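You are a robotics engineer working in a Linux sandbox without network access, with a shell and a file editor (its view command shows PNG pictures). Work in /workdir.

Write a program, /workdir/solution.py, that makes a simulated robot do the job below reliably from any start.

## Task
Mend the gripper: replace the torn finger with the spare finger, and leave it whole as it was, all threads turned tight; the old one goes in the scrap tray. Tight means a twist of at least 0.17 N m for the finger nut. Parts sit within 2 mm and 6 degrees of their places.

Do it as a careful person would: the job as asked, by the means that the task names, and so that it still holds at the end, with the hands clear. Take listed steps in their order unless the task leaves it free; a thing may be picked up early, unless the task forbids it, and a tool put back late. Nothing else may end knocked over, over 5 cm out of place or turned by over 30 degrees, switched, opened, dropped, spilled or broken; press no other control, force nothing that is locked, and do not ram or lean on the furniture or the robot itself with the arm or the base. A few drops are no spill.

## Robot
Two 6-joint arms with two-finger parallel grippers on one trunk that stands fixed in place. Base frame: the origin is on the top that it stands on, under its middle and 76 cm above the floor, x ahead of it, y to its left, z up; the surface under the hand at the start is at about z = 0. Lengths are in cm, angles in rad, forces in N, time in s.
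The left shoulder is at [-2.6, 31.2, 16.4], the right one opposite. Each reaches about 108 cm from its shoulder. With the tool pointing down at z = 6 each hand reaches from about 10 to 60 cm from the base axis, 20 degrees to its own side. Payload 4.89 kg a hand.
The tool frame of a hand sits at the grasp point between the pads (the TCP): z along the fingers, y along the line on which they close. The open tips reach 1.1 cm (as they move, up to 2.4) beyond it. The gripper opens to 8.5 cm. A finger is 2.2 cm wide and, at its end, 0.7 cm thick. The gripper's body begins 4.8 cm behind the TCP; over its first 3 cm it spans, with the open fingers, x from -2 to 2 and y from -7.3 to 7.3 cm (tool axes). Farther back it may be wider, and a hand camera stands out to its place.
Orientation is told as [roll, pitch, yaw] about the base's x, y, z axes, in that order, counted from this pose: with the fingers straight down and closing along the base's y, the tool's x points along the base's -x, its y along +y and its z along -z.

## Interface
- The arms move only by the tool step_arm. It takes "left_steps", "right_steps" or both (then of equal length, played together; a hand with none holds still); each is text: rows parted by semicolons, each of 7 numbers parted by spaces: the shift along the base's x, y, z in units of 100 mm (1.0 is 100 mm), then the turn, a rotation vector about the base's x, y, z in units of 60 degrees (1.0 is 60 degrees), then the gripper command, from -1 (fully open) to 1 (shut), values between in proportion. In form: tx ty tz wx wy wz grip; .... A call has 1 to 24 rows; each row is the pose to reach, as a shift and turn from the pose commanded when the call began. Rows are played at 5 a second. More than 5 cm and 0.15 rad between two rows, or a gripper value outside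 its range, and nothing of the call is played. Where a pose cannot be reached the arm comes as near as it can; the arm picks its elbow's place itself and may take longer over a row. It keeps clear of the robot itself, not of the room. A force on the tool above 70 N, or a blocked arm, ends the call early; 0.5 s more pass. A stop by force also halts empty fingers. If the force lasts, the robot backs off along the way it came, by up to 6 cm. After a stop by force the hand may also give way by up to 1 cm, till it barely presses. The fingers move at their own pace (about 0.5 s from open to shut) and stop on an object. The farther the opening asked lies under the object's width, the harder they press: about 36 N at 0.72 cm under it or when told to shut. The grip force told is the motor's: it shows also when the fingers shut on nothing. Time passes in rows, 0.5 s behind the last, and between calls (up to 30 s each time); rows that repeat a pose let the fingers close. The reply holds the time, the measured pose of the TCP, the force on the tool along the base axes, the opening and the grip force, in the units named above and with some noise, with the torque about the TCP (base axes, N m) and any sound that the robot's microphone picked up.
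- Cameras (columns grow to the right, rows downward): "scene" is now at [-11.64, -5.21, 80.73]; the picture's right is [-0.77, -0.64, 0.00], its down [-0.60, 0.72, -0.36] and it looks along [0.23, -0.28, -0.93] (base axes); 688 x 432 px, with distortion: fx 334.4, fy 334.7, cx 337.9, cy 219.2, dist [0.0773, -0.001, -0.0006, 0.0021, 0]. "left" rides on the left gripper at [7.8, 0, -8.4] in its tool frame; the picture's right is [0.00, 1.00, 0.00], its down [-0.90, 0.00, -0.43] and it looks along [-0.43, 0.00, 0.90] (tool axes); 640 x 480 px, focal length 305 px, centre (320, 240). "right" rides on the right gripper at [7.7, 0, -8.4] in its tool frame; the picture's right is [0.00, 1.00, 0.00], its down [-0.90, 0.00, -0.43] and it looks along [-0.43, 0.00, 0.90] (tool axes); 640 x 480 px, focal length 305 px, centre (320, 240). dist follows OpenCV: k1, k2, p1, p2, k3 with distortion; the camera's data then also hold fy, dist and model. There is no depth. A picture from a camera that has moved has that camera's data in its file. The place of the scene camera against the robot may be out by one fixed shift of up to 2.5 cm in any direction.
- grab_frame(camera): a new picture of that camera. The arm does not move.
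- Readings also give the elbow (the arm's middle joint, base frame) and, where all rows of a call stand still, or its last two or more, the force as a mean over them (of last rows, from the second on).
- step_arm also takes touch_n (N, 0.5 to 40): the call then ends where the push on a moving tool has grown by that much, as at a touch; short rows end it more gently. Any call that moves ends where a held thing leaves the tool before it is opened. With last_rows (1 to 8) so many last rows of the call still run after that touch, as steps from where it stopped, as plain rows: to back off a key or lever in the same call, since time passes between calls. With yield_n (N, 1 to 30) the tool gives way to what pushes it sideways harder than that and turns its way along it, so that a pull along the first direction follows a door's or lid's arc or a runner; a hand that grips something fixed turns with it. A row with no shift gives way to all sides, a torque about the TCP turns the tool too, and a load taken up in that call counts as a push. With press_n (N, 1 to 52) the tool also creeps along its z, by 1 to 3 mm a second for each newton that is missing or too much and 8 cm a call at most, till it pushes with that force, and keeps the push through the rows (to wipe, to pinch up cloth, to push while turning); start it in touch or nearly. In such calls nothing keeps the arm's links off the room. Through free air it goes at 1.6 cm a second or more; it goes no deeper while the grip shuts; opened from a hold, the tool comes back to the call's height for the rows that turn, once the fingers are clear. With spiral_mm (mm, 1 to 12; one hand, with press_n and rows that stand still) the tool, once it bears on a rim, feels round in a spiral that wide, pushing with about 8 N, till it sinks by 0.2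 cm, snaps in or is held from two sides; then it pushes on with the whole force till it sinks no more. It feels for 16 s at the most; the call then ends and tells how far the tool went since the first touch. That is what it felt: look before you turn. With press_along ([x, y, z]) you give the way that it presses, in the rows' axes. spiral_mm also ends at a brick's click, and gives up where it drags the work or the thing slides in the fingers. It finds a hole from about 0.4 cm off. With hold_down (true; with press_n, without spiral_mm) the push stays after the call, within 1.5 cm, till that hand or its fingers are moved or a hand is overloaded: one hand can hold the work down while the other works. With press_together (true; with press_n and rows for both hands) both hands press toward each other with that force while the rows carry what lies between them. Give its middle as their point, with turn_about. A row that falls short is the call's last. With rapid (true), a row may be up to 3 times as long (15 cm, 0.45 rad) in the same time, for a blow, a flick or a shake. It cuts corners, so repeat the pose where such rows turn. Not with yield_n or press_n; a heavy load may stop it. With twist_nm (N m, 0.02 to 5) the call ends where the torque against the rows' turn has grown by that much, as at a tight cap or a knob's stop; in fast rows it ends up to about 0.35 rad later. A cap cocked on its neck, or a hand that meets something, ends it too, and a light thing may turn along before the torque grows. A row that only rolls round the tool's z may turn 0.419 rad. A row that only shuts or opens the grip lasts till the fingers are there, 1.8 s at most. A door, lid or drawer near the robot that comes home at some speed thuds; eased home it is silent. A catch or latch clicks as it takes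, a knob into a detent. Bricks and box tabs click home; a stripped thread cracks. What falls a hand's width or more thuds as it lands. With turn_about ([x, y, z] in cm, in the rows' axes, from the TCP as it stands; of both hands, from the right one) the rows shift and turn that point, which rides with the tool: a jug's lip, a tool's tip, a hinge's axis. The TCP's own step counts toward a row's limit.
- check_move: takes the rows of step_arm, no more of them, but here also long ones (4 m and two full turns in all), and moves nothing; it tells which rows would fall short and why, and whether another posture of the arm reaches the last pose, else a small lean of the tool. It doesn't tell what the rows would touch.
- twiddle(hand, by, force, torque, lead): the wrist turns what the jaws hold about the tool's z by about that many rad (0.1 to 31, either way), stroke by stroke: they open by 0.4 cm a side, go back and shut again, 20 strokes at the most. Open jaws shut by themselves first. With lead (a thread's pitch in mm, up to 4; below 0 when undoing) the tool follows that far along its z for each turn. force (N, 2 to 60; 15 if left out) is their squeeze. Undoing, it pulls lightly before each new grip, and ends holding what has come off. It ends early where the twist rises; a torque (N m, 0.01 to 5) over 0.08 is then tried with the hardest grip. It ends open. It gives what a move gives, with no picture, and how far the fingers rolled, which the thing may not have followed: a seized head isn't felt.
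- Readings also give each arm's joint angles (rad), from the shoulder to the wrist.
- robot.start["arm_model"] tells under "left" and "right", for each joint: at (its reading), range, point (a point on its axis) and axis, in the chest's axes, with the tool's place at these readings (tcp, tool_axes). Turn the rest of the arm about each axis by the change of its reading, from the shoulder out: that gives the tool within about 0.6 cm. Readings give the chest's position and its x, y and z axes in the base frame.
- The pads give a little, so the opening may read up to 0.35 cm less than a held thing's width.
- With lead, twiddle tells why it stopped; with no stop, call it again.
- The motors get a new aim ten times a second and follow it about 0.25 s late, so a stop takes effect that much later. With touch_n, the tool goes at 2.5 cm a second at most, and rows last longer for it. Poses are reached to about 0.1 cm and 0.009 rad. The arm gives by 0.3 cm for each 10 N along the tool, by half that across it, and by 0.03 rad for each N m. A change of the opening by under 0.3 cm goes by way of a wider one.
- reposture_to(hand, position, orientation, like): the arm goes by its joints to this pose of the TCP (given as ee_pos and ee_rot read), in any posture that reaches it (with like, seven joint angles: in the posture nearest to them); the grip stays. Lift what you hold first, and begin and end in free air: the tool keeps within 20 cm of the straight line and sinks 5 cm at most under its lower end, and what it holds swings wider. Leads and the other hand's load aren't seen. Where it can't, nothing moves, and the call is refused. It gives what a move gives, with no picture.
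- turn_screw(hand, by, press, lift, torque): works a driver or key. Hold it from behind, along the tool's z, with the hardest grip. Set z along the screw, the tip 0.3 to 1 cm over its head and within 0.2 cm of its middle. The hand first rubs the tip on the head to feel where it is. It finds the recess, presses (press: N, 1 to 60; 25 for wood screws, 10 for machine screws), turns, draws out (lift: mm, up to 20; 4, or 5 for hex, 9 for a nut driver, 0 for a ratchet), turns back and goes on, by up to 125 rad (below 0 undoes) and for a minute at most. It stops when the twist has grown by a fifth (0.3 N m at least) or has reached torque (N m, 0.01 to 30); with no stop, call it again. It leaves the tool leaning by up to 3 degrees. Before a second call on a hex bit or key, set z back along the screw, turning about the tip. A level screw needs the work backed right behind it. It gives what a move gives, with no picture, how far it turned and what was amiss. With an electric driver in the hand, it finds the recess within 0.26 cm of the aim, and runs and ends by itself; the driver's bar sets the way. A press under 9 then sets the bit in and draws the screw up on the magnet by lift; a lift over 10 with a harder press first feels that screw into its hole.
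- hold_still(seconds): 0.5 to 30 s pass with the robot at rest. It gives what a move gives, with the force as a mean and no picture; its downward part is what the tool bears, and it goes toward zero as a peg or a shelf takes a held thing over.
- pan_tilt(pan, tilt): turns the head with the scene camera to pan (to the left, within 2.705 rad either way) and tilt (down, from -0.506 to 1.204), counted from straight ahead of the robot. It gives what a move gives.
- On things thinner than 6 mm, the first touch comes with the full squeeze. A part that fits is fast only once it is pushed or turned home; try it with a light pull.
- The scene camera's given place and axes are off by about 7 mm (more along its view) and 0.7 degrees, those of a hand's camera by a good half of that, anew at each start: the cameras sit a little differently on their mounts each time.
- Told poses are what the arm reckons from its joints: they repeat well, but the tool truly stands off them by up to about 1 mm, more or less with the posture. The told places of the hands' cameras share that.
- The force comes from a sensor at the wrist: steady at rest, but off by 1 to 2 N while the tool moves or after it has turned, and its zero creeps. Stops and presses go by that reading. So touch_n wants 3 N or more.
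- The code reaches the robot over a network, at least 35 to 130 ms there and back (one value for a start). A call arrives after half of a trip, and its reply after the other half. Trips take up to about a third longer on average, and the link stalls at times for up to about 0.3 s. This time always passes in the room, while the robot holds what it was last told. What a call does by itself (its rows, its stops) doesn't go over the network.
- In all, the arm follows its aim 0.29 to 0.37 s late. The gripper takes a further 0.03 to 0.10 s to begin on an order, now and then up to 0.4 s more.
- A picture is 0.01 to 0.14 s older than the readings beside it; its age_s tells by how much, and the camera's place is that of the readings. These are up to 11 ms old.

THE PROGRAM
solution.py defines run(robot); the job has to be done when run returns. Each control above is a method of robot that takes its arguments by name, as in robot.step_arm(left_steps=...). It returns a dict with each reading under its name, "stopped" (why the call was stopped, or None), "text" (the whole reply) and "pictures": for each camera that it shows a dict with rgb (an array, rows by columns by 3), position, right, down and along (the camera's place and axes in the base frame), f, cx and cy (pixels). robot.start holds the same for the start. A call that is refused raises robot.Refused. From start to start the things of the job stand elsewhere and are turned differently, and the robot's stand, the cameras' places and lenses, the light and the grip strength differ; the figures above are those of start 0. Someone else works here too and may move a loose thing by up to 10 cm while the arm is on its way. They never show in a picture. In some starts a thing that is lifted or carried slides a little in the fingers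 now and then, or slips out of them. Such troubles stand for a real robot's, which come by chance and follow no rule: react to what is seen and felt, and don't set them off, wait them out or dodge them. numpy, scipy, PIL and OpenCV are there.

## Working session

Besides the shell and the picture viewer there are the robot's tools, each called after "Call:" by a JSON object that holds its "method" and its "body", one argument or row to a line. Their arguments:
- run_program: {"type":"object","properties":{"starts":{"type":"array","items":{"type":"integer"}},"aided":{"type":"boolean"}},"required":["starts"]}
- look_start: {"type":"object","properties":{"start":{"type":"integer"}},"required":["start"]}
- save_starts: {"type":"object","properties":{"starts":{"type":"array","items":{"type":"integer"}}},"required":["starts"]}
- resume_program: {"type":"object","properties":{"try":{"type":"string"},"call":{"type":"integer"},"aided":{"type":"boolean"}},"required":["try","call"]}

Start 0 reads:
time: 0.0
left_ee_pos: [38.81, -1.28, 36.22]
left_ee_rot: [0.0, 0.0, 0.0]
left_wrist_force: [0.0, 0.0, 0.0]
left_moment: [0.0, 0.0, 0.0]
left_finger_gap: 8.53
left_grasp_force: 0.0
left_joint angles: [0.672, 0.08, 0.0, 1.449, 1.529, 1.571, 0.672]
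left_elbow: [8.3, 39.31, 58.8]
right_ee_pos: [42.69, -51.62, 32.2]
right_ee_rot: [-0.002, 0.0, 0.0]
right_wrist_force: [0.0, 0.0, 0.0]
right_moment: [0.0, 0.0, 0.0]
right_finger_gap: 8.53
right_grasp_force: 0.0
right_joint angles: [-0.616, -0.33, 0.0, 1.906, 1.578, 1.573, -0.618]
right_elbow: [-4.81, -33.5, 56.59]
chest position: [0.02, -0.01, 16.39]
chest axes: [[1.0, -0.0002, 0.0], [0.0002, 1.0, 0.0], [0.0, 0.0, 1.0]]
head pan, tilt: [-0.874, 1.201]
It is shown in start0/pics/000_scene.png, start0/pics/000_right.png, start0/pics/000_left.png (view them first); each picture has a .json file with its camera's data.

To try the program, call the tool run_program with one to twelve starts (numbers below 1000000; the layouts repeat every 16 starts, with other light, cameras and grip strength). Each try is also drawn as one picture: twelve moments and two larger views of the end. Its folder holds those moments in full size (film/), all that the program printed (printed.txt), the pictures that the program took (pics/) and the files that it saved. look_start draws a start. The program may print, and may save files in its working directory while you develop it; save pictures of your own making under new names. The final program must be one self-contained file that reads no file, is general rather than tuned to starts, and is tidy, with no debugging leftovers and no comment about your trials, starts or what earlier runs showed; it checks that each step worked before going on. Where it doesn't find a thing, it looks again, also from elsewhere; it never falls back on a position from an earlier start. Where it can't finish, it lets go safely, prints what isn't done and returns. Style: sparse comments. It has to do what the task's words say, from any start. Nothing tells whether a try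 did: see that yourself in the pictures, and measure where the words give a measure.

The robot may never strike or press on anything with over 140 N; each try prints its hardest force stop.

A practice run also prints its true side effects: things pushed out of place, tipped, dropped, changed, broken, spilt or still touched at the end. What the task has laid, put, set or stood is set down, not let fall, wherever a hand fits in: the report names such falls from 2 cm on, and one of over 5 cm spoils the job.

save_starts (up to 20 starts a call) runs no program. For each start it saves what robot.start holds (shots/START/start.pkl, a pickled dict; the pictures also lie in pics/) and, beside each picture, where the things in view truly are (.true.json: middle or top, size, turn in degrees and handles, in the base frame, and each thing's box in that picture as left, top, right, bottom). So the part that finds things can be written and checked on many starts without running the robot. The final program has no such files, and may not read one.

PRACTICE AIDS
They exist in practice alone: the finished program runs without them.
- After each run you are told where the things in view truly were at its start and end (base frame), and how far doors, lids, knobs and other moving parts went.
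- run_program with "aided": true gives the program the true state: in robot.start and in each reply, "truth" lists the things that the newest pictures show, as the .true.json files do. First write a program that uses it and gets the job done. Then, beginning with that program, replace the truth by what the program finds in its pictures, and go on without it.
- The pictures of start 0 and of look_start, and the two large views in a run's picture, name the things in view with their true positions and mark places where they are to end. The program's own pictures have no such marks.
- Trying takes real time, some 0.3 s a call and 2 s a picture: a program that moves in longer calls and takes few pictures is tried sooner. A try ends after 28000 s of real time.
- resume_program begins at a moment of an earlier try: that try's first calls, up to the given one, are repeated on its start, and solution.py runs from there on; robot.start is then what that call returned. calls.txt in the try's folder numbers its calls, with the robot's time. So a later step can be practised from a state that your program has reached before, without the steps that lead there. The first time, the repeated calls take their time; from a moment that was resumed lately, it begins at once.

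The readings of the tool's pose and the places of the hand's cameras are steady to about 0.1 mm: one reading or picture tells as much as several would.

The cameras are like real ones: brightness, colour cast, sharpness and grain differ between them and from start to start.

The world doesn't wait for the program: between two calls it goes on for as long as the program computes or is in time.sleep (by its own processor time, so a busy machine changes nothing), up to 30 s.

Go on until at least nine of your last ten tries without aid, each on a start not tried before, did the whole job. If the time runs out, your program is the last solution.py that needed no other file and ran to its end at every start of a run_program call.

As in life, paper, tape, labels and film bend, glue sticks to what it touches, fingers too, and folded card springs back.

```bash
cd /workdir; ls -laR . | head -50; cat start0/pics/*.json; nproc; free -g; python3 -c "import cv2,scipy,numpy;print(cv2.__version__,scipy.__version__,numpy.__version__)"; pip list 2>/dev/null
```

```text
.:
total 16
drwxr-xr-x  4 agent agent 4096 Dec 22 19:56 .
drwxr-xr-x 22 root  root  4096 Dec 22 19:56 ..
drwxr-xr-x  2 agent agent 4096 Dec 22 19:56 pics
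drwxr-xr-x  3 agent agent 4096 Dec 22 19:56 start0

./pics:
total 8
drwxr-xr-x 2 agent agent 4096 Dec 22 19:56 .
drwxr-xr-x 4 agent agent 4096 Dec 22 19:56 ..

./start0:
total 12
drwxr-xr-x 3 agent agent 4096 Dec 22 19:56 .
drwxr-xr-x 4 agent agent 4096 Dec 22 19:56 ..
drwxr-xr-x 2 agent agent 4096 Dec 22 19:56 pics

./start0/pics:
total 1196
drwxr-xr-x 2 agent agent   4096 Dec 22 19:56 .
drwxr-xr-x 3 agent agent   4096 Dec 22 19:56 ..
-rw-r--r-- 1 agent agent    191 Jan  1  1970 000_left.json
-rw-r--r-- 1 agent agent 366917 Jan  1  1970 000_left.png
-rw-r--r-- 1 agent agent    195 Jan  1  1970 000_right.json
-rw-r--r-- 1 agent agent 406181 Jan  1  1970 000_right.png
-rw-r--r-- 1 agent agent    273 Jan  1  1970 000_scene.json
-rw-r--r-- 1 agent agent 425862 Jan  1  1970 000_scene.png
{"position": [31.01, -1.24, 44.61], "right": [0.0001, 1.0, -0.0003], "down": [0.9023, 0.0001, 0.431], "along": [0.431, -0.0003, -0.9023], "f": 305.0, "cx": 320.0, "cy": 240.0, "age_s": 0.051}{"position": [34.94, -51.66, 40.71], "right": [-0.0006, 1.0, -0.0008], "down": [0.9025, 0.0008, 0.4307], "along": [0.4307, -0.0005, -0.9025], "f": 305.0, "cx": 320.0, "cy": 240.0, "age_s": 0.028}{"position": [-11.64, -5.21, 80.73], "right": [-0.7672, -0.6414, 0.0], "down": [-0.5978, 0.7151, -0.3624], "along": [0.2324, -0.278, -0.932], "f": 334.4, "cx": 337.9, "cy": 219.2, "fy": 334.7, "dist": [0.0773, -0.001, -0.0006, 0.0021, 0], "model": "radial", "age_s": 0.043}2
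               total        used        free      shared  buff/cache   available
Mem:               3           0           3           0           0           3
Swap:              0           0           0
4.12.0 1.16.1 2.3.5
```

View /workdir/start0/pics/000_scene.png

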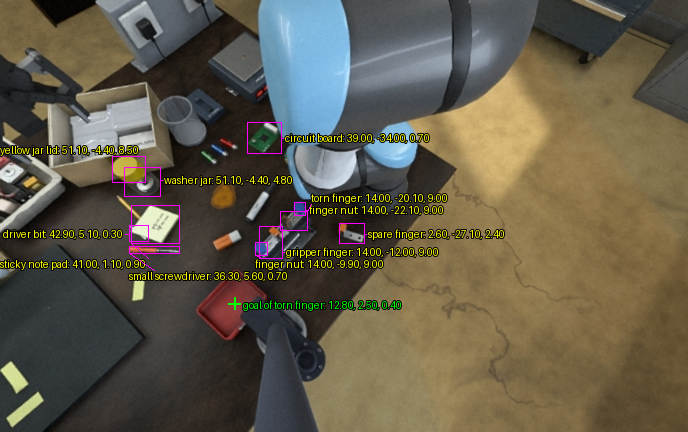

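View /workdir/start0/pics/000_right.png

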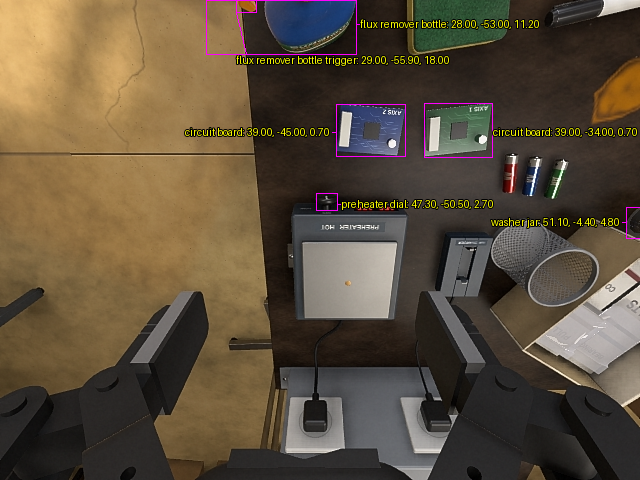

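View /workdir/start0/pics/000_left.png

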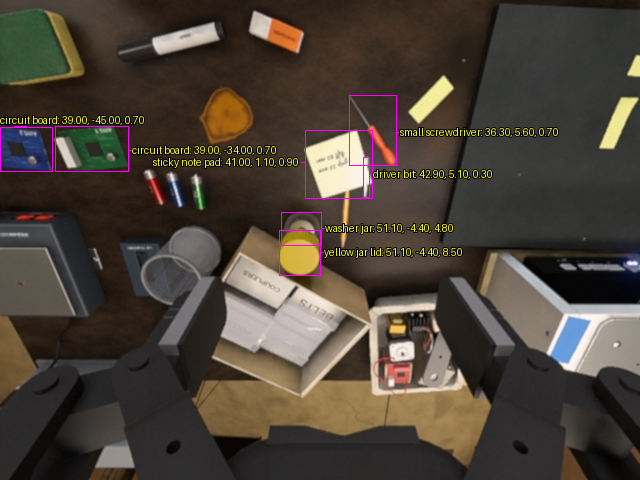

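Call:
{"method": "save_starts", "body": {
  "starts": [0,1,2,3,4,5,6,7,8,9,10,11,12,13,14,15]
}}

```text
shots/0: start.pkl, pics/000_scene.true.json, pics/000_right.true.json, pics/000_left.true.json
shots/1: start.pkl, pics/000_scene.true.json, pics/000_right.true.json, pics/000_left.true.json
shots/2: start.pkl, pics/000_scene.true.json, pics/000_right.true.json, pics/000_left.true.json
shots/3: start.pkl, pics/000_scene.true.json, pics/000_right.true.json, pics/000_left.true.json
shots/4: start.pkl, pics/000_scene.true.json, pics/000_right.true.json, pics/000_left.true.json
shots/5: start.pkl, pics/000_scene.true.json, pics/000_right.true.json, pics/000_left.true.json
shots/6: start.pkl, pics/000_scene.true.json, pics/000_right.true.json, pics/000_left.true.json
shots/7: start.pkl, pics/000_scene.true.json, pics/000_right.true.json, pics/000_left.true.json
shots/8: start.pkl, pics/000_scene.true.json, pics/000_right.true.json, pics/000_left.true.json
shots/9: start.pkl, pics/000_scene.true.json, pics/000_right.true.json, pics/000_left.true.json
shots/10: start.pkl, pics/000_scene.true.json, pics/000_right.true.json, pics/000_left.true.json
shots/11: start.pkl, pics/000_scene.true.json, pics/000_right.true.json, pics/000_left.true.json
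shots/12: start.pkl, pics/000_scene.true.json, pics/000_right.true.json, pics/000_left.true.json
shots/13: start.pkl, pics/000_scene.true.json, pics/000_right.true.json, pics/000_left.true.json
shots/14: start.pkl, pics/000_scene.true.json, pics/000_right.true.json, pics/000_left.true.json
shots/15: start.pkl, pics/000_scene.true.json, pics/000_right.true.json, pics/000_left.true.json
```

Call:
{"method": "look_start", "body": {
  "start": 1
}}

```text
time: 0.0
left_ee_pos: [38.77, -1.67, 37.46]
left_ee_rot: [0.0, 0.0, -0.002]
left_wrist_force: [0.0, 0.0, 0.0]
left_moment: [0.0, 0.0, 0.0]
left_finger_gap: 8.51
left_grasp_force: 0.1
left_joint angles: [0.679, 0.091, 0.0, 1.405, 1.496, 1.571, 0.677]
left_elbow: [8.51, 38.99, 58.68]
right_ee_pos: [44.78, -65.75, 30.27]
right_ee_rot: [-0.002, 0.0, 0.0]
right_wrist_force: [0.0, 0.0, 0.0]
right_moment: [0.0, 0.0, 0.0]
right_finger_gap: 8.51
right_grasp_force: 0.1
right_joint angles: [-0.848, -0.131, 0.0, 1.806, 1.676, 1.571, -0.848]
right_elbow: [2.81, -37.39, 58.49]
chest position: [0.0, 0.02, 16.41]
chest axes: [[1.0, 0.0, 0.0], [0.0, 1.0, 0.0], [0.0, 0.0, 1.0]]
head pan, tilt: [-0.515, 1.201]
pictures: runs/002_start1/pics/000_scene.png, runs/002_start1/pics/000_right.png, runs/002_start1/pics/000_left.png
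```

```bash
cd /workdir; ls shots/0 shots/0/pics; cat shots/0/pics/000_scene.true.json; echo; python3 -c "
import pickle
d=pickle.load(open('shots/0/start.pkl','rb'))
for k,v in d.items():
    if k=='pictures':
        for c,p in v.items(): print(c,{a:(b if a!='rgb' else b.shape) for a,b in p.items()})
    else: print(k,':',v)
"
```

```text
shots/0:
pics
start.pkl

shots/0/pics:
000_left.json
000_left.png
000_left.true.json
000_right.json
000_right.png
000_right.true.json
000_scene.json
000_scene.png
000_scene.true.json
{"time_s": 0.0, "things": [{"name": "gripper finger", "centre": [14.0, -12.0, 9.0], "size": [5.9, 1.8, 4.8], "yaw": 90.0, "tilt": 0, "foot_top_z": [6.6, 11.5], "box": [259, 226, 282, 258]}, {"name": "spare finger", "centre": [2.6, -27.1, 2.4], "size": [5.9, 1.8, 4.8], "yaw": -158.0, "tilt": 0, "foot_top_z": [0.0, 4.9], "box": [339, 223, 364, 243]}, {"name": "finger nut", "centre": [14.0, -9.9, 9.0], "size": [2.3, 2.3, 3.2], "yaw": -90.0, "tilt": 0, "foot_top_z": [7.4, 10.6], "box": [255, 242, 267, 255]}, {"name": "finger nut", "centre": [14.0, -22.1, 9.0], "size": [2.3, 2.3, 3.2], "yaw": -90.0, "tilt": 0, "foot_top_z": [7.4, 10.6], "box": [294, 202, 305, 215]}, {"name": "torn finger", "centre": [14.0, -20.1, 9.0], "size": [5.9, 1.8, 4.8], "yaw": -90.0, "tilt": 0, "foot_top_z": [6.6, 11.5], "box": [280, 211, 307, 230]}, {"name": "scrap", "top": [12.8, 2.5, 0.4], "size": [11.4, 9.4], "yaw": -90.0}, {"name": "flux remover bottle trigger", "centre": [29.0, -55.9, 18.0], "handles": [[29.3, -56.5, 17.5]], "moves": "turns", "axis": [0.94, 0.34, 0.0], "pivot": [28.9, -55.5, 20.3], "now": -0.0, "shut_open": [0.0, 20.0]}, {"name": "flux remover bottle", "centre": [28.0, -53.0, 11.2], "size": [9.9, 5.2, 22.5], "yaw": 110.0, "tilt": 0, "foot_top_z": [0.0, 22.5]}, {"name":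 "preheater dial", "centre": [47.3, -50.5, 2.7], "handles": [[47.0, -50.5, 2.7]], "moves": "turns", "axis": [1.0, 0.0, 0.0], "pivot": [48.5, -50.5, 2.7], "now": 0.0, "shut_open": [0.0, 180.0]}, {"name": "yellow jar lid", "centre": [51.1, -4.4, 8.5], "size": [5.3, 5.3, 3.0], "yaw": -90.0, "tilt": 0, "foot_top_z": [7.0, 10.0], "box": [112, 156, 145, 182]}, {"name": "circuit board", "centre": [39.0, -45.0, 0.7], "size": [8.0, 5.6, 1.4], "yaw": -94.0, "tilt": 0, "foot_top_z": [0.0, 1.4]}, {"name": "washer jar", "centre": [51.1, -4.4, 4.8], "size": [5.8, 5.8, 9.6], "yaw": -90.0, "tilt": 0, "foot_top_z": [0.0, 9.6], "box": [124, 167, 160, 196]}, {"name": "sticky note pad", "centre": [41.0, 1.1, 0.9], "size": [7.6, 7.6, 0.7], "yaw": -70.0, "tilt": 6, "foot_top_z": [0.0, 1.8], "box": [131, 205, 179, 243]}, {"name": "circuit board", "centre": [39.0, -34.0, 0.7], "size": [8.0, 5.6, 1.4], "yaw": -84.0, "tilt": 0, "foot_top_z": [0.0, 1.4], "box": [247, 122, 281, 153]}, {"name": "small screwdriver", "centre": [36.3, 5.6, 0.7], "size": [1.4, 11.2, 1.4], "yaw": -53.0, "tilt": 4, "foot_top_z": [-0.2, 1.5], "box": [129, 246, 179, 253]}, {"name": "driver bit", "centre": [42.9, 5.1, 0.3], "size": [0.7, 6.0, 0.6], "yaw": -88.0, "tilt": 0, "foot_top_z": [0.0, 0.6], "box": [129, 225, 148, 241]}]}
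stopped : None
text : time: 0.0
left_ee_pos: [38.81, -1.28, 36.22]
left_ee_rot: [0.0, 0.0, 0.0]
left_wrist_force: [0.0, 0.0, 0.0]
left_moment: [0.0, 0.0, 0.0]
left_finger_gap: 8.53
left_grasp_force: 0.0
left_joint angles: [0.672, 0.08, 0.0, 1.449, 1.529, 1.571, 0.672]
left_elbow: [8.3, 39.31, 58.8]
right_ee_pos: [42.69, -51.62, 32.2]
right_ee_rot: [-0.002, 0.0, 0.0]
right_wrist_force: [0.0, 0.0, 0.0]
right_moment: [0.0, 0.0, 0.0]
right_finger_gap: 8.53
right_grasp_force: 0.0
right_joint angles: [-0.616, -0.33, 0.0, 1.906, 1.578, 1.573, -0.618]
right_elbow: [-4.81, -33.5, 56.59]
chest position: [0.02, -0.01, 16.39]
chest axes: [[1.0, -0.0002, 0.0], [0.0002, 1.0, 0.0], [0.0, 0.0, 1.0]]
head pan, tilt: [-0.874, 1.201]
time : 0.0
left_ee_pos : [38.81, -1.28, 36.22]
left_ee_rot : [0.0, 0.0, 0.0]
left_wrist_force : [0.0, 0.0, 0.0]
left_moment : [0.0, 0.0, 0.0]
left_finger_gap : 8.53
left_grasp_force : 0.0
left_joint angles : [0.672, 0.08, 0.0, 1.449, 1.529, 1.571, 0.672]
left_elbow : [8.3, 39.31, 58.8]
right_ee_pos : [42.69, -51.62, 32.2]
right_ee_rot : [-0.002, 0.0, 0.0]
right_wrist_force : [0.0, 0.0, 0.0]
right_moment : [0.0, 0.0, 0.0]
right_finger_gap : 8.53
right_grasp_force : 0.0
right_joint angles : [-0.616, -0.33, 0.0, 1.906, 1.578, 1.573, -0.618]
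right_elbow : [-4.81, -33.5, 56.59]
chest position : [0.02, -0.01, 16.39]
chest axes : [[1.0, -0.0002, 0.0], [0.0002, 1.0, 0.0], [0.0, 0.0, 1.0]]
head pan, tilt : [-0.874, 1.201]
scene {'position': array([-11.64,  -5.21,  80.73]), 'right': array([-0.7672, -0.6414,  0.    ]), 'down': array([-0.5978,  0.7151, -0.3624]), 'along': array([ 0.2324, -0.278 , -0.932 ]), 'f': 334.4, 'cx': 337.9, 'cy': 219.2, 'fy': 334.7, 'dist': array([ 0.0773, -0.001 , -0.0006,  0.0021,  0.    ]), 'model': 'radial', 'age_s': 0.043, 'rgb': (432, 688, 3)}
right {'position': array([ 34.94, -51.66,  40.71]), 'right': array([-6.e-04,  1.e+00, -8.e-04]), 'down': array([9.025e-01, 8.000e-04, 4.307e-01]), 'along': array([ 4.307e-01, -5.000e-04, -9.025e-01]), 'f': 305.0, 'cx': 320.0, 'cy': 240.0, 'age_s': 0.028, 'rgb': (480, 640, 3)}
left {'position': array([31.01, -1.24, 44.61]), 'right': array([ 1.e-04,  1.e+00, -3.e-04]), 'down': array([9.023e-01, 1.000e-04, 4.310e-01]), 'along': array([ 4.310e-01, -3.000e-04, -9.023e-01]), 'f': 305.0, 'cx': 320.0, 'cy': 240.0, 'age_s': 0.051, 'rgb': (480, 640, 3)}
arm_model : {'left': {'at': [0.67248, 0.08081, 0.0, 1.44793, 1.52961, 1.57062, 0.67248], 'range': [[-2.96706, 2.96706], [-1.65806, 1.95477], [0.0, 0.0], [0.03491, 2.86234], [-1.15192, 4.76475], [-2.96706, 2.96706], [-3.05433, 3.05433]], 'point': [[6.0, 42.0, 0.0], [-2.6, 31.2, 0.0], [-2.6, 31.2, 0.0], [8.25, 39.32, 42.36], [38.89, 14.92, 44.02], [30.97, 4.99, 44.02], [38.81, -1.25, 34.03]], 'axis': [[0.0, 0.0, -1.0], [0.6229, 0.7823, 0.0], [0.0, 0.0, 0.0], [0.6229, 0.7823, 0.0], [-0.6229, -0.7823, 0.0], [0.7823, -0.6229, 0.001], [-0.0007, 0.0008, 1.0]], 'slides': [False, False, False, False, False, False, False], 'tcp': [38.82, -1.26, 19.82], 'tool_axes': [[-1.0, 0.0, -0.0007], [0.0, 1.0, -0.0008], [0.0007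, -0.0008, -1.0]]}, 'right': {'at': [-0.61697, -0.32952, 0.0, 1.90607, 1.57778, 1.57167, -0.61785], 'range': [[-2.96706, 2.96706], [-1.65806, 1.95477], [0.0, 0.0], [0.03491, 2.86234], [-1.15192, 4.76475], [-2.96706, 2.96706], [-3.05433, 3.05433]], 'point': [[6.0, -42.0, 0.0], [13.98, -30.74, 0.0], [13.98, -30.74, 0.0], [-4.81, -33.47, 40.22], [27.16, -56.15, 39.99], [34.51, -45.79, 39.99], [42.67, -51.59, 30.0]], 'axis': [[0.0, 0.0, 1.0], [0.5785, 0.8157, 0.0], [0.0, 0.0, 0.0], [0.5785, 0.8157, 0.0], [-0.5785, -0.8157, 0.0], [-0.8157, 0.5785, -0.0013], [0.0005, -0.0015, -1.0]], 'slides': [False, False, False, False, False, False, False], 'tcp': [42.68, -51.61, 15.8], 'tool_axes': [[-1.0, -0.0009, -0.0005], [-0.0009, 1.0, -0.0015], [0.0005, -0.0015, -1.0]]}}
```

View /workdir/runs/002_start1/pics/000_scene.png

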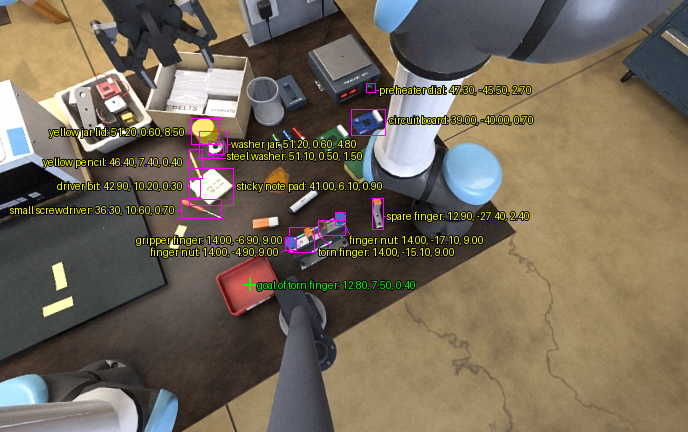

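```bash
cd /workdir; python3 -c "
import json,pickle
for s in range(16):
    d=pickle.load(open(f'shots/{s}/start.pkl','rb'))
    print('---',s,d['left_ee_pos'],d['right_ee_pos'],d['head pan, tilt'],d['pictures']['scene']['position'],d['chest position'])
    seen=set()
    for c in ['scene','left','right']:
        for t in json.load(open(f'shots/{s}/pics/000_{c}.true.json'))['things']:
            if any(k in t['name'] for k in ['finger','scrap']):
                r=(t['name'],str(t.get('centre',t.get('top'))),str(t['size']),t['yaw'],t.get('tilt'))
                if r not in seen: seen.add(r); print('  ',c,*r, t.get('box'))
"
python3 -c "
import cv2,numpy as np
ims=[cv2.imread(f'/workdir/shots/{s}/pics/000_scene.png') for s in range(16)]
print([i.shape for i in ims])
ims=[cv2.resize(i,(688,432)) for i in ims]
for k in range(4):
    a=ims[k*4:k*4+4]
    cv2.imwrite(f'/workdir/pics/m{k}.png',np.vstack([np.hstack(a[:2]),np.hstack(a[2:])]))
"
```

```text
--- 0 [38.81, -1.28, 36.22] [42.69, -51.62, 32.2] [-0.874, 1.201] [-11.64  -5.21  80.73] [0.02, -0.01, 16.39]
   scene gripper finger [14.0, -12.0, 9.0] [5.9, 1.8, 4.8] 90.0 0 [259, 226, 282, 258]
   scene spare finger [2.6, -27.1, 2.4] [5.9, 1.8, 4.8] -158.0 0 [339, 223, 364, 243]
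   scene finger nut [14.0, -9.9, 9.0] [2.3, 2.3, 3.2] -90.0 0 [255, 242, 267, 255]
   scene finger nut [14.0, -22.1, 9.0] [2.3, 2.3, 3.2] -90.0 0 [294, 202, 305, 215]
   scene torn finger [14.0, -20.1, 9.0] [5.9, 1.8, 4.8] -90.0 0 [280, 211, 307, 230]
   scene scrap [12.8, 2.5, 0.4] [11.4, 9.4] -90.0 None None
--- 1 [38.77, -1.67, 37.46] [44.78, -65.75, 30.27] [-0.515, 1.201] [-10.09  -3.34  80.73] [0.0, 0.02, 16.41]
   scene gripper finger [14.0, -6.9, 9.0] [5.9, 1.8, 4.8] 90.0 0 [289, 227, 314, 252]
   scene spare finger [12.9, -27.4, 2.4] [5.9, 1.8, 4.8] 162.0 0 [372, 198, 383, 229]
   scene finger nut [14.0, -4.9, 9.0] [2.3, 2.3, 3.2] -90.0 0 [285, 237, 296, 250]
   scene finger nut [14.0, -17.1, 9.0] [2.3, 2.3, 3.2] -90.0 0 [335, 212, 345, 225]
   scene torn finger [14.0, -15.1, 9.0] [5.9, 1.8, 4.8] -90.0 0 [318, 220, 345, 235]
   scene scrap [12.8, 7.5, 0.4] [11.4, 9.4] -90.0 None None
--- 2 [38.76, -2.84, 34.14] [65.37, -28.21, 27.22] [-0.164, 1.251] [-9.84 -1.02 80.4 ] [0.01, 0.02, 16.39]
   scene gripper finger [14.0, -16.9, 9.0] [5.9, 1.8, 4.8] 90.0 0 [375, 198, 406, 218]
   scene spare finger [8.3, -19.5, 2.4] [5.9, 1.8, 4.8] -77.0 0 [389, 233, 414, 250]
   scene finger nut [14.0, -14.9, 9.0] [2.3, 2.3, 3.2] -90.0 0 [376, 202, 387, 215]
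   scene finger nut [14.0, -27.1, 9.0] [2.3, 2.3, 3.2] -90.0 0 [432, 193, 440, 199]
   scene torn finger [14.0, -25.1, 9.0] [5.9, 1.8, 4.8] -90.0 0 [412, 196, 424, 212]
   scene scrap [12.8, -2.5, 0.4] [11.4, 9.4] -90.0 None None
--- 3 [38.11, -7.65, 34.4] [36.68, -49.73, 30.81] [-0.173, 1.018] [-7.52 -1.47 82.14] [-0.0, 0.01, 16.4]
   scene gripper finger [14.0, -7.0, 9.0] [5.9, 1.8, 4.8] 90.0 0 [337, 290, 363, 307]
   scene spare finger [12.2, -25.5, 2.4] [5.9, 1.8, 4.8] 82.0 0 [407, 300, 426, 308]
   scene finger nut [14.0, -4.9, 9.0] [2.3, 2.3, 3.2] -90.0 0 [336, 294, 346, 305]
   scene finger nut [14.0, -17.1, 9.0] [2.3, 2.3, 3.2] -90.0 0 [386, 285, 396, 297]
   scene torn finger [14.0, -15.1, 9.0] [5.9, 1.8, 4.8] -90.0 0 [369, 288, 394, 302]
   scene scrap [12.8, 7.5, 0.4] [11.4, 9.4] -90.0 None None
--- 4 [38.59, -4.45, 31.91] [45.94, -52.92, 36.13] [-0.161, 1.103] [-8.31 -1.24 81.43] [0.0, -0.01, 16.41]
   scene gripper finger [14.0, -12.0, 9.0] [5.9, 1.8, 4.8] 90.0 0 [353, 262, 383, 281]
   scene finger nut [14.0, -9.9, 9.0] [2.3, 2.3, 3.2] -90.0 0 [353, 265, 364, 279]
   scene finger nut [14.0, -22.1, 9.0] [2.3, 2.3, 3.2] -90.0 0 [409, 257, 421, 270]
   scene torn finger [14.0, -20.1, 9.0] [5.9, 1.8, 4.8] -90.0 0 [390, 259, 417, 275]
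   scene scrap [12.8, 2.5, 0.4] [11.4, 9.4] -90.0 None None
--- 5 [38.44, -5.53, 36.22] [47.85, -49.33, 37.68] [-0.3, 1.075] [-8.3  -2.39 81.66] [-0.0, 0.01, 16.4]
   scene gripper finger [14.0, -6.9, 9.0] [5.9, 1.8, 4.8] 90.0 0 [317, 268, 340, 288]
   scene spare finger [4.7, -13.3, 2.4] [5.9, 1.8, 4.8] 27.0 0 [352, 304, 375, 326]
   scene finger nut [14.0, -4.9, 9.0] [2.3, 2.3, 3.2] -90.0 0 [315, 274, 325, 285]
   scene finger nut [14.0, -17.1, 9.0] [2.3, 2.3, 3.2] -90.0 0 [363, 260, 372, 271]
   scene torn finger [14.0, -15.1, 9.0] [5.9, 1.8, 4.8] -90.0 0 [346, 264, 371, 278]
   scene scrap [12.8, 7.5, 0.4] [11.4, 9.4] -90.0 None None
--- 6 [55.95, -4.01, 33.54] [37.65, -46.3, 38.64] [-0.056, 1.251] [-9.76 -0.35 80.39] [-0.02, -0.01, 16.4]
   scene gripper finger [14.0, -6.9, 9.0] [5.9, 1.8, 4.8] 90.0 0 [353, 207, 377, 220]
   scene spare finger [13.1, -22.4, 2.4] [5.9, 1.8, 4.8] -172.0 0 [409, 208, 421, 233]
   scene finger nut [14.0, -4.9, 9.0] [2.3, 2.3, 3.2] -90.0 0 [353, 208, 361, 218]
   scene finger nut [14.0, -17.1, 9.0] [2.3, 2.3, 3.2] -90.0 0 [399, 206, 408, 216]
   scene torn finger [14.0, -15.1, 9.0] [5.9, 1.8, 4.8] -90.0 0 [383, 206, 405, 218]
   scene scrap [12.8, 7.5, 0.4] [11.4, 9.4] -90.0 None None
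--- 7 [56.04, -2.44, 30.64] [45.69, -64.52, 29.06] [-0.37, 1.246] [-10.13  -2.27  80.42] [0.01, -0.0, 16.41]
   scene gripper finger [14.0, -6.9, 9.0] [5.9, 1.8, 4.8] 90.0 0 [308, 209, 332, 229]
   scene spare finger [17.2, -21.0, 2.4] [5.9, 1.8, 4.8] 14.0 0 [354, 193, 373, 211]
   scene finger nut [14.0, -4.9, 9.0] [2.3, 2.3, 3.2] -90.0 0 [306, 216, 316, 227]
   scene finger nut [14.0, -17.1, 9.0] [2.3, 2.3, 3.2] -90.0 0 [352, 199, 361, 211]
   scene torn finger [14.0, -15.1, 9.0] [5.9, 1.8, 4.8] -90.0 0 [337, 204, 360, 218]
   scene scrap [12.8, 7.5, 0.4] [11.4, 9.4] -90.0 None None
--- 8 [56.04, -0.09, 36.61] [48.35, -52.9, 35.71] [-0.288, 1.199] [-9.47 -1.94 80.74] [0.0, 0.01, 16.42]
   scene gripper finger [14.0, -7.0, 9.0] [5.9, 1.8, 4.8] 90.0 0 [320, 223, 339, 239]
   scene spare finger [12.1, -22.9, 2.4] [5.9, 1.8, 4.8] 177.0 0 [372, 218, 383, 241]
   scene finger nut [14.0, -4.9, 9.0] [2.3, 2.3, 3.2] -90.0 0 [318, 228, 326, 237]
   scene finger nut [14.0, -17.1, 9.0] [2.3, 2.3, 3.2] -90.0 0 [358, 216, 366, 226]
   scene torn finger [14.0, -15.1, 9.0] [5.9, 1.8, 4.8] -90.0 0 [345, 220, 365, 231]
   scene scrap [12.8, 7.5, 0.4] [11.4, 9.4] -90.0 None None
--- 9 [46.75, -8.31, 36.58] [38.17, -51.2, 37.78] [-0.463, 1.054] [-8.61 -3.67 81.83] [0.02, -0.01, 16.41]
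   scene gripper finger [14.0, -7.0, 9.0] [5.9, 1.8, 4.8] 90.0 0 [304, 273, 326, 296]
   scene spare finger [10.5, -23.4, 2.4] [5.9, 1.8, 4.8] 171.0 0 [370, 263, 383, 290]
   scene finger nut [14.0, -4.9, 9.0] [2.3, 2.3, 3.2] -90.0 0 [301, 281, 311, 293]
   scene finger nut [14.0, -17.1, 9.0] [2.3, 2.3, 3.2] -90.0 0 [346, 260, 356, 271]
   scene torn finger [14.0, -15.1, 9.0] [5.9, 1.8, 4.8] -90.0 0 [331, 267, 356, 281]
   scene scrap [12.8, 7.5, 0.4] [11.4, 9.4] -90.0 None None
--- 10 [38.74, -3.36, 37.17] [54.1, -56.81, 35.24] [-0.178, 1.025] [-7.61 -1.52 82.07] [0.0, 0.01, 16.4]
   scene gripper finger [14.0, -7.0, 9.0] [5.9, 1.8, 4.8] 90.0 0 [328, 290, 354, 308]
   scene spare finger [13.1, -25.3, 2.4] [5.9, 1.8, 4.8] -167.0 0 [403, 282, 422, 313]
   scene finger nut [14.0, -4.9, 9.0] [2.3, 2.3, 3.2] -90.0 0 [327, 294, 337, 306]
   scene finger nut [14.0, -17.1, 9.0] [2.3, 2.3, 3.2] -90.0 0 [379, 284, 390, 296]
   scene torn finger [14.0, -15.1, 9.0] [5.9, 1.8, 4.8] -90.0 0 [361, 287, 388, 302]
   scene scrap [12.8, 7.5, 0.4] [11.4, 9.4] -90.0 None None
--- 11 [38.78, -2.56, 36.33] [43.88, -56.54, 32.56] [-0.077, 1.241] [-9.65 -0.49 80.47] [-0.01, -0.01, 16.39]
   scene gripper finger [14.0, -12.0, 9.0] [5.9, 1.8, 4.8] 90.0 0 [357, 211, 382, 225]
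   scene spare finger [7.8, -23.3, 2.4] [5.9, 1.8, 4.8] -90.0 0 [397, 239, 418, 250]
   scene finger nut [14.0, -9.9, 9.0] [2.3, 2.3, 3.2] -90.0 0 [357, 213, 366, 223]
   scene finger nut [14.0, -22.1, 9.0] [2.3, 2.3, 3.2] -90.0 0 [403, 210, 413, 220]
   scene torn finger [14.0, -20.1, 9.0] [5.9, 1.8, 4.8] -90.0 0 [388, 211, 409, 223]
   scene scrap [12.8, 2.5, 0.4] [11.4, 9.4] -90.0 None None
--- 12 [46.78, -8.16, 32.2] [37.76, -45.97, 38.76] [-0.41, 1.251] [-10.29  -2.49  80.39] [0.0, -0.0, 16.41]
   scene gripper finger [14.0, -6.9, 9.0] [5.9, 1.8, 4.8] 90.0 0 [300, 206, 325, 229]
   scene spare finger [-1.3, -14.4, 2.4] [5.9, 1.8, 4.8] 158.0 0 [363, 256, 372, 285]
   scene finger nut [14.0, -4.9, 9.0] [2.3, 2.3, 3.2] -90.0 0 [298, 214, 308, 226]
   scene finger nut [14.0, -17.1, 9.0] [2.3, 2.3, 3.2] -90.0 0 [347, 194, 357, 207]
   scene torn finger [14.0, -15.1, 9.0] [5.9, 1.8, 4.8] -90.0 0 [331, 200, 357, 215]
   scene scrap [12.8, 7.5, 0.4] [11.4, 9.4] -90.0 None None
--- 13 [47.16, -5.24, 39.24] [42.6, -51.34, 31.56] [-0.382, 1.251] [-10.21  -2.33  80.39] [0.0, 0.02, 16.42]
   scene gripper finger [14.0, -7.0, 9.0] [5.9, 1.8, 4.8] 90.0 0 [312, 209, 333, 228]
   scene spare finger [5.6, -9.0, 2.4] [5.9, 1.8, 4.8] 153.0 0 [336, 237, 343, 261]
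   scene finger nut [14.0, -4.9, 9.0] [2.3, 2.3, 3.2] -90.0 0 [310, 215, 319, 225]
   scene finger nut [14.0, -17.1, 9.0] [2.3, 2.3, 3.2] -90.0 0 [351, 200, 359, 210]
   scene torn finger [14.0, -15.1, 9.0] [5.9, 1.8, 4.8] -90.0 0 [337, 205, 359, 217]
   scene scrap [13.9, 3.2, 0.4] [11.4, 9.4] -96.0 None None
--- 14 [38.69, -3.64, 37.26] [40.54, -52.41, 31.34] [-0.424, 1.019] [-8.18 -3.53 82.12] [-0.01, -0.0, 16.4]
   scene gripper finger [14.0, -7.0, 9.0] [5.9, 1.8, 4.8] 90.0 0 [304, 287, 326, 307]
   scene spare finger [0.6, -27.0, 2.4] [5.9, 1.8, 4.8] 78.0 0 [390, 312, 417, 329]
   scene finger nut [14.0, -4.9, 9.0] [2.3, 2.3, 3.2] -90.0 0 [302, 295, 311, 305]
   scene finger nut [14.0, -17.1, 9.0] [2.3, 2.3, 3.2] -90.0 0 [346, 276, 354, 286]
   scene torn finger [14.0, -15.1, 9.0] [5.9, 1.8, 4.8] -90.0 0 [332, 281, 354, 295]
   scene scrap [12.8, 7.5, 0.4] [11.4, 9.4] -90.0 None None
--- 15 [38.72, -3.37, 37.45] [42.6, -60.03, 38.81] [-0.288, 1.251] [-10.01  -1.78  80.39] [-0.0, -0.01, 16.4]
   scene gripper finger [14.0, -6.9, 9.0] [5.9, 1.8, 4.8] 90.0 0 [315, 200, 342, 222]
   scene spare finger [0.0, -19.9, 2.4] [5.9, 1.8, 4.8] 150.0 0 [393, 245, 409, 276]
   scene finger nut [14.0, -4.9, 9.0] [2.3, 2.3, 3.2] -90.0 0 [313, 206, 324, 218]
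   scene finger nut [14.0, -17.1, 9.0] [2.3, 2.3, 3.2] -90.0 0 [367, 191, 378, 204]
   scene torn finger [14.0, -15.1, 9.0] [5.9, 1.8, 4.8] -90.0 0 [349, 195, 376, 211]
   scene scrap [12.8, 7.5, 0.4] [11.4, 9.4] -90.0 None None
[(432, 688, 3), (432, 688, 3), (432, 688, 3), (432, 688, 3), (432, 688, 3), (432, 688, 3), (432, 688, 3), (432, 688, 3), (432, 688, 3), (432, 688, 3), (432, 688, 3), (432, 688, 3), (432, 688, 3), (432, 688, 3), (432, 688, 3), (432, 688, 3)]
```

View /workdir/pics/m0.png

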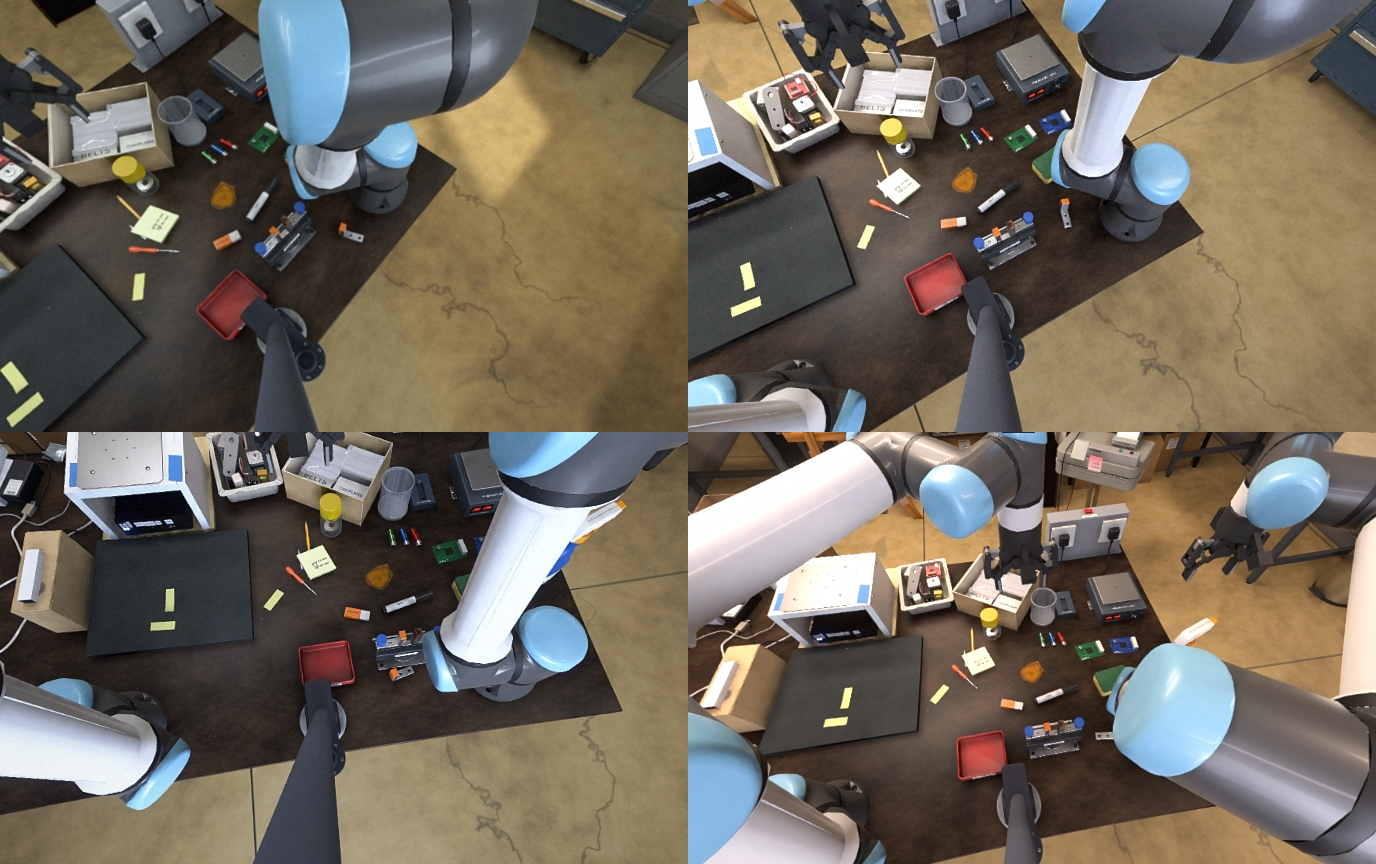

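View /workdir/pics/m1.png

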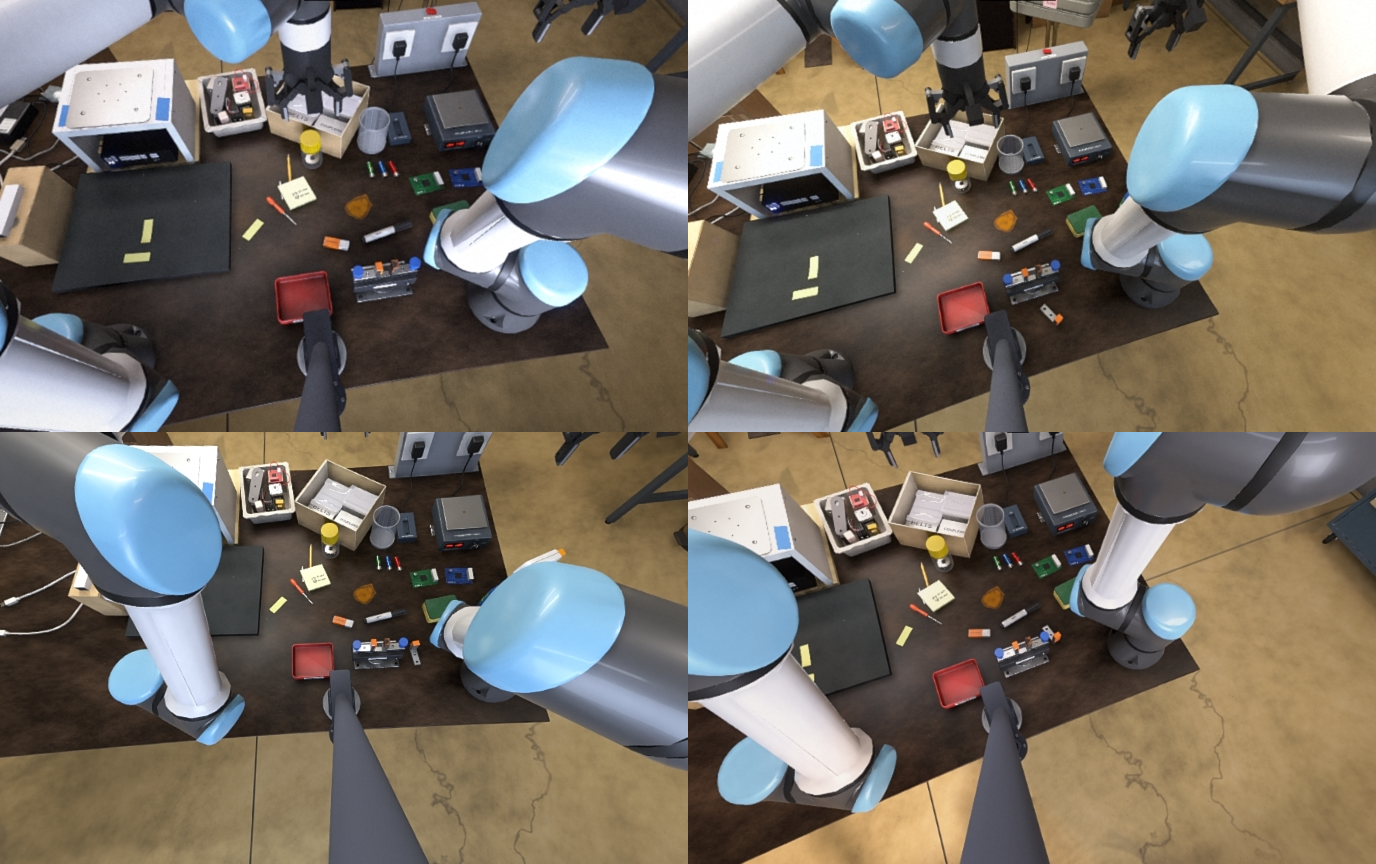

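View /workdir/pics/m3.png

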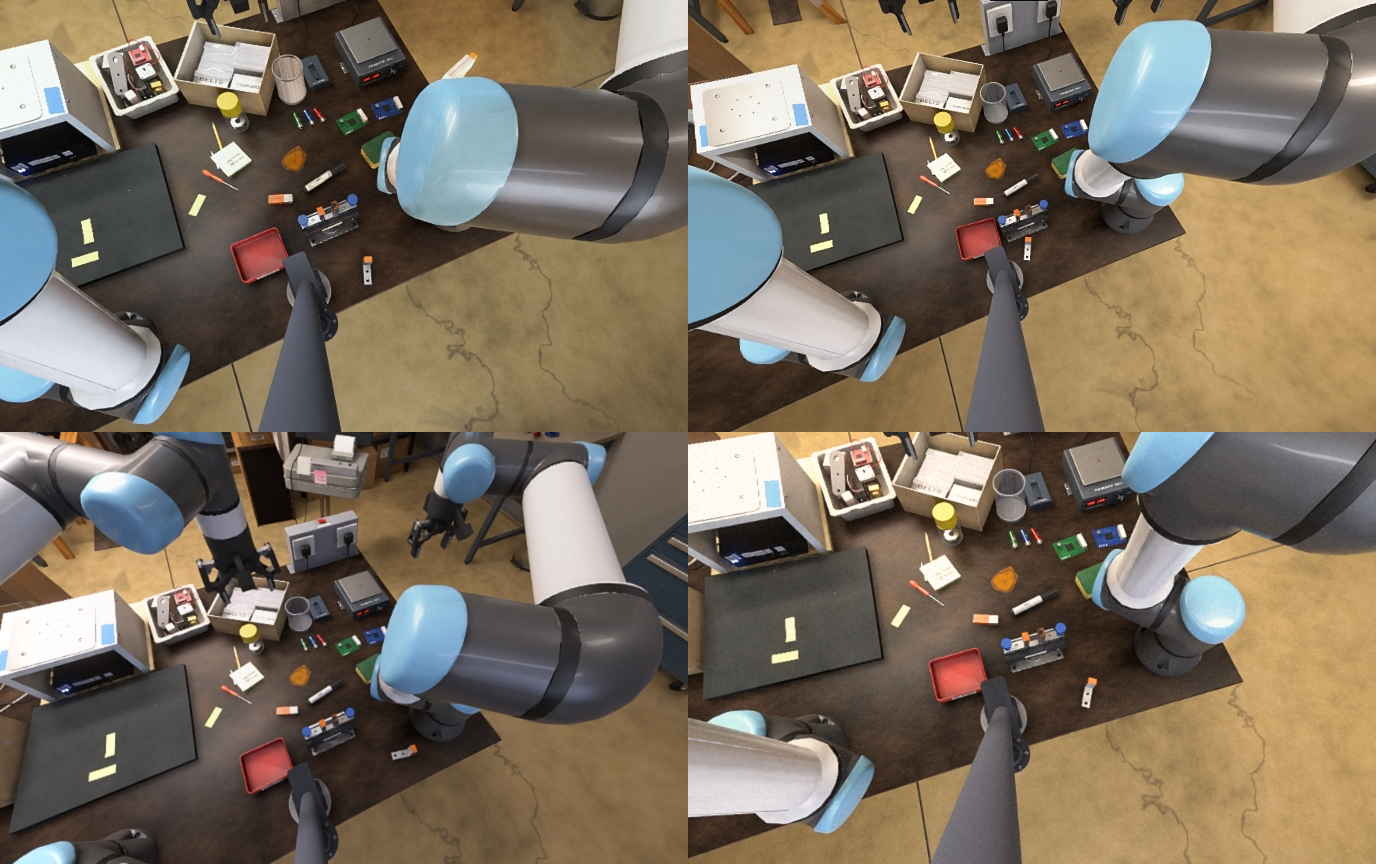

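```bash
mkdir -p /workdir/dev; cd /workdir; cat > dev/base.py <<'EOF'
import numpy as np, cv2, pickle
from scipy.spatial.transform import Rotation as Rot
R0 = np.diag([-1.0, 1.0, -1.0])
def rpy2R(r): return Rot.from_euler('xyz', r).as_matrix() @ R0
def R2rpy(R): return Rot.from_matrix(R @ R0.T).as_euler('xyz')
class Arm:
    def __init__(s, robot, side):
        s.robot, s.side = robot, side
        s.r = robot.start
        s.p = np.array(s.r[side+'_ee_pos'], float); s.R = rpy2R(s.r[side+'_ee_rot']); s.g = -1.0
    def rows(s, p, R, g=None, step=4.0, rstep=0.13):
        g = s.g if g is None else g
        d = np.array(p, float) - s.p; w = Rot.from_matrix(R @ s.R.T).as_rotvec()
        n = int(max(1, np.ceil(np.linalg.norm(d)/step), np.ceil(np.linalg.norm(w)/rstep)))
        return d, w, n, g
    def fmt(s, rows): return '; '.join(' '.join('%.5f' % v for v in list(np.array(d)/10)+list(np.array(w)/(np.pi/3))+[g]) for d, w, g in rows)
    def move(s, p=None, R=None, g=None, step=4.0, rstep=0.13, hold=0, **kw):
        p = s.p if p is None else np.array(p, float); R = s.R if R is None else R
        while True:
            d, w, n, g = s.rows(p, R, g, step, rstep)
            m = min(n, 24-hold)
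            rows = [(d*(i+1)/n, w*(i+1)/n, g) for i in range(m)]
            rows += [rows[-1]]*hold
            s.r = s.robot.step_arm(**{s.side+'_steps': s.fmt(rows)}, **kw)
            s.p = s.p + d*m/n; s.R = Rot.from_rotvec(w*m/n).as_matrix() @ s.R; s.g = g
            if s.r['stopped']:
                s.sync(); return s.r
            if m == n: return s.r
    def sync(s):
        s.p = np.array(s.r[s.side+'_ee_pos'], float); s.R = rpy2R(s.r[s.side+'_ee_rot'])
    def check(s, p, R):
        d, w, n, g = s.rows(p, R)
        return s.robot.check_move(**{s.side+'_steps': s.fmt([(d, w, g)])})
def yawR(yaw, pitch=0.0, roll=0.0): return rpy2R([roll, pitch, yaw])
EOF
cat dev/base.py > solution.py; cat >> solution.py <<'EOF'
def run(robot):
    L = Arm(robot, 'left')
    def go(p, R):
        c = L.check(p, R); print('CHECK', p, c)
        r = L.move(p, R); print(r['text']); print(list(r.keys()), list(r['pictures'].keys()))
        r = robot.grab_frame(camera='left'); print(r['text'])
    go([22, -12, 30], yawR(0))
    go([15, -12, 20], yawR(0))
    go([15, -15, 15], yawR(0))
    go([22, -12, 20], yawR(np.pi/2))
    go([16, -12, 18], yawR(np.pi*0.99))
    robot.grab_frame(camera='scene')
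EOF
```

```text
(no output)
```

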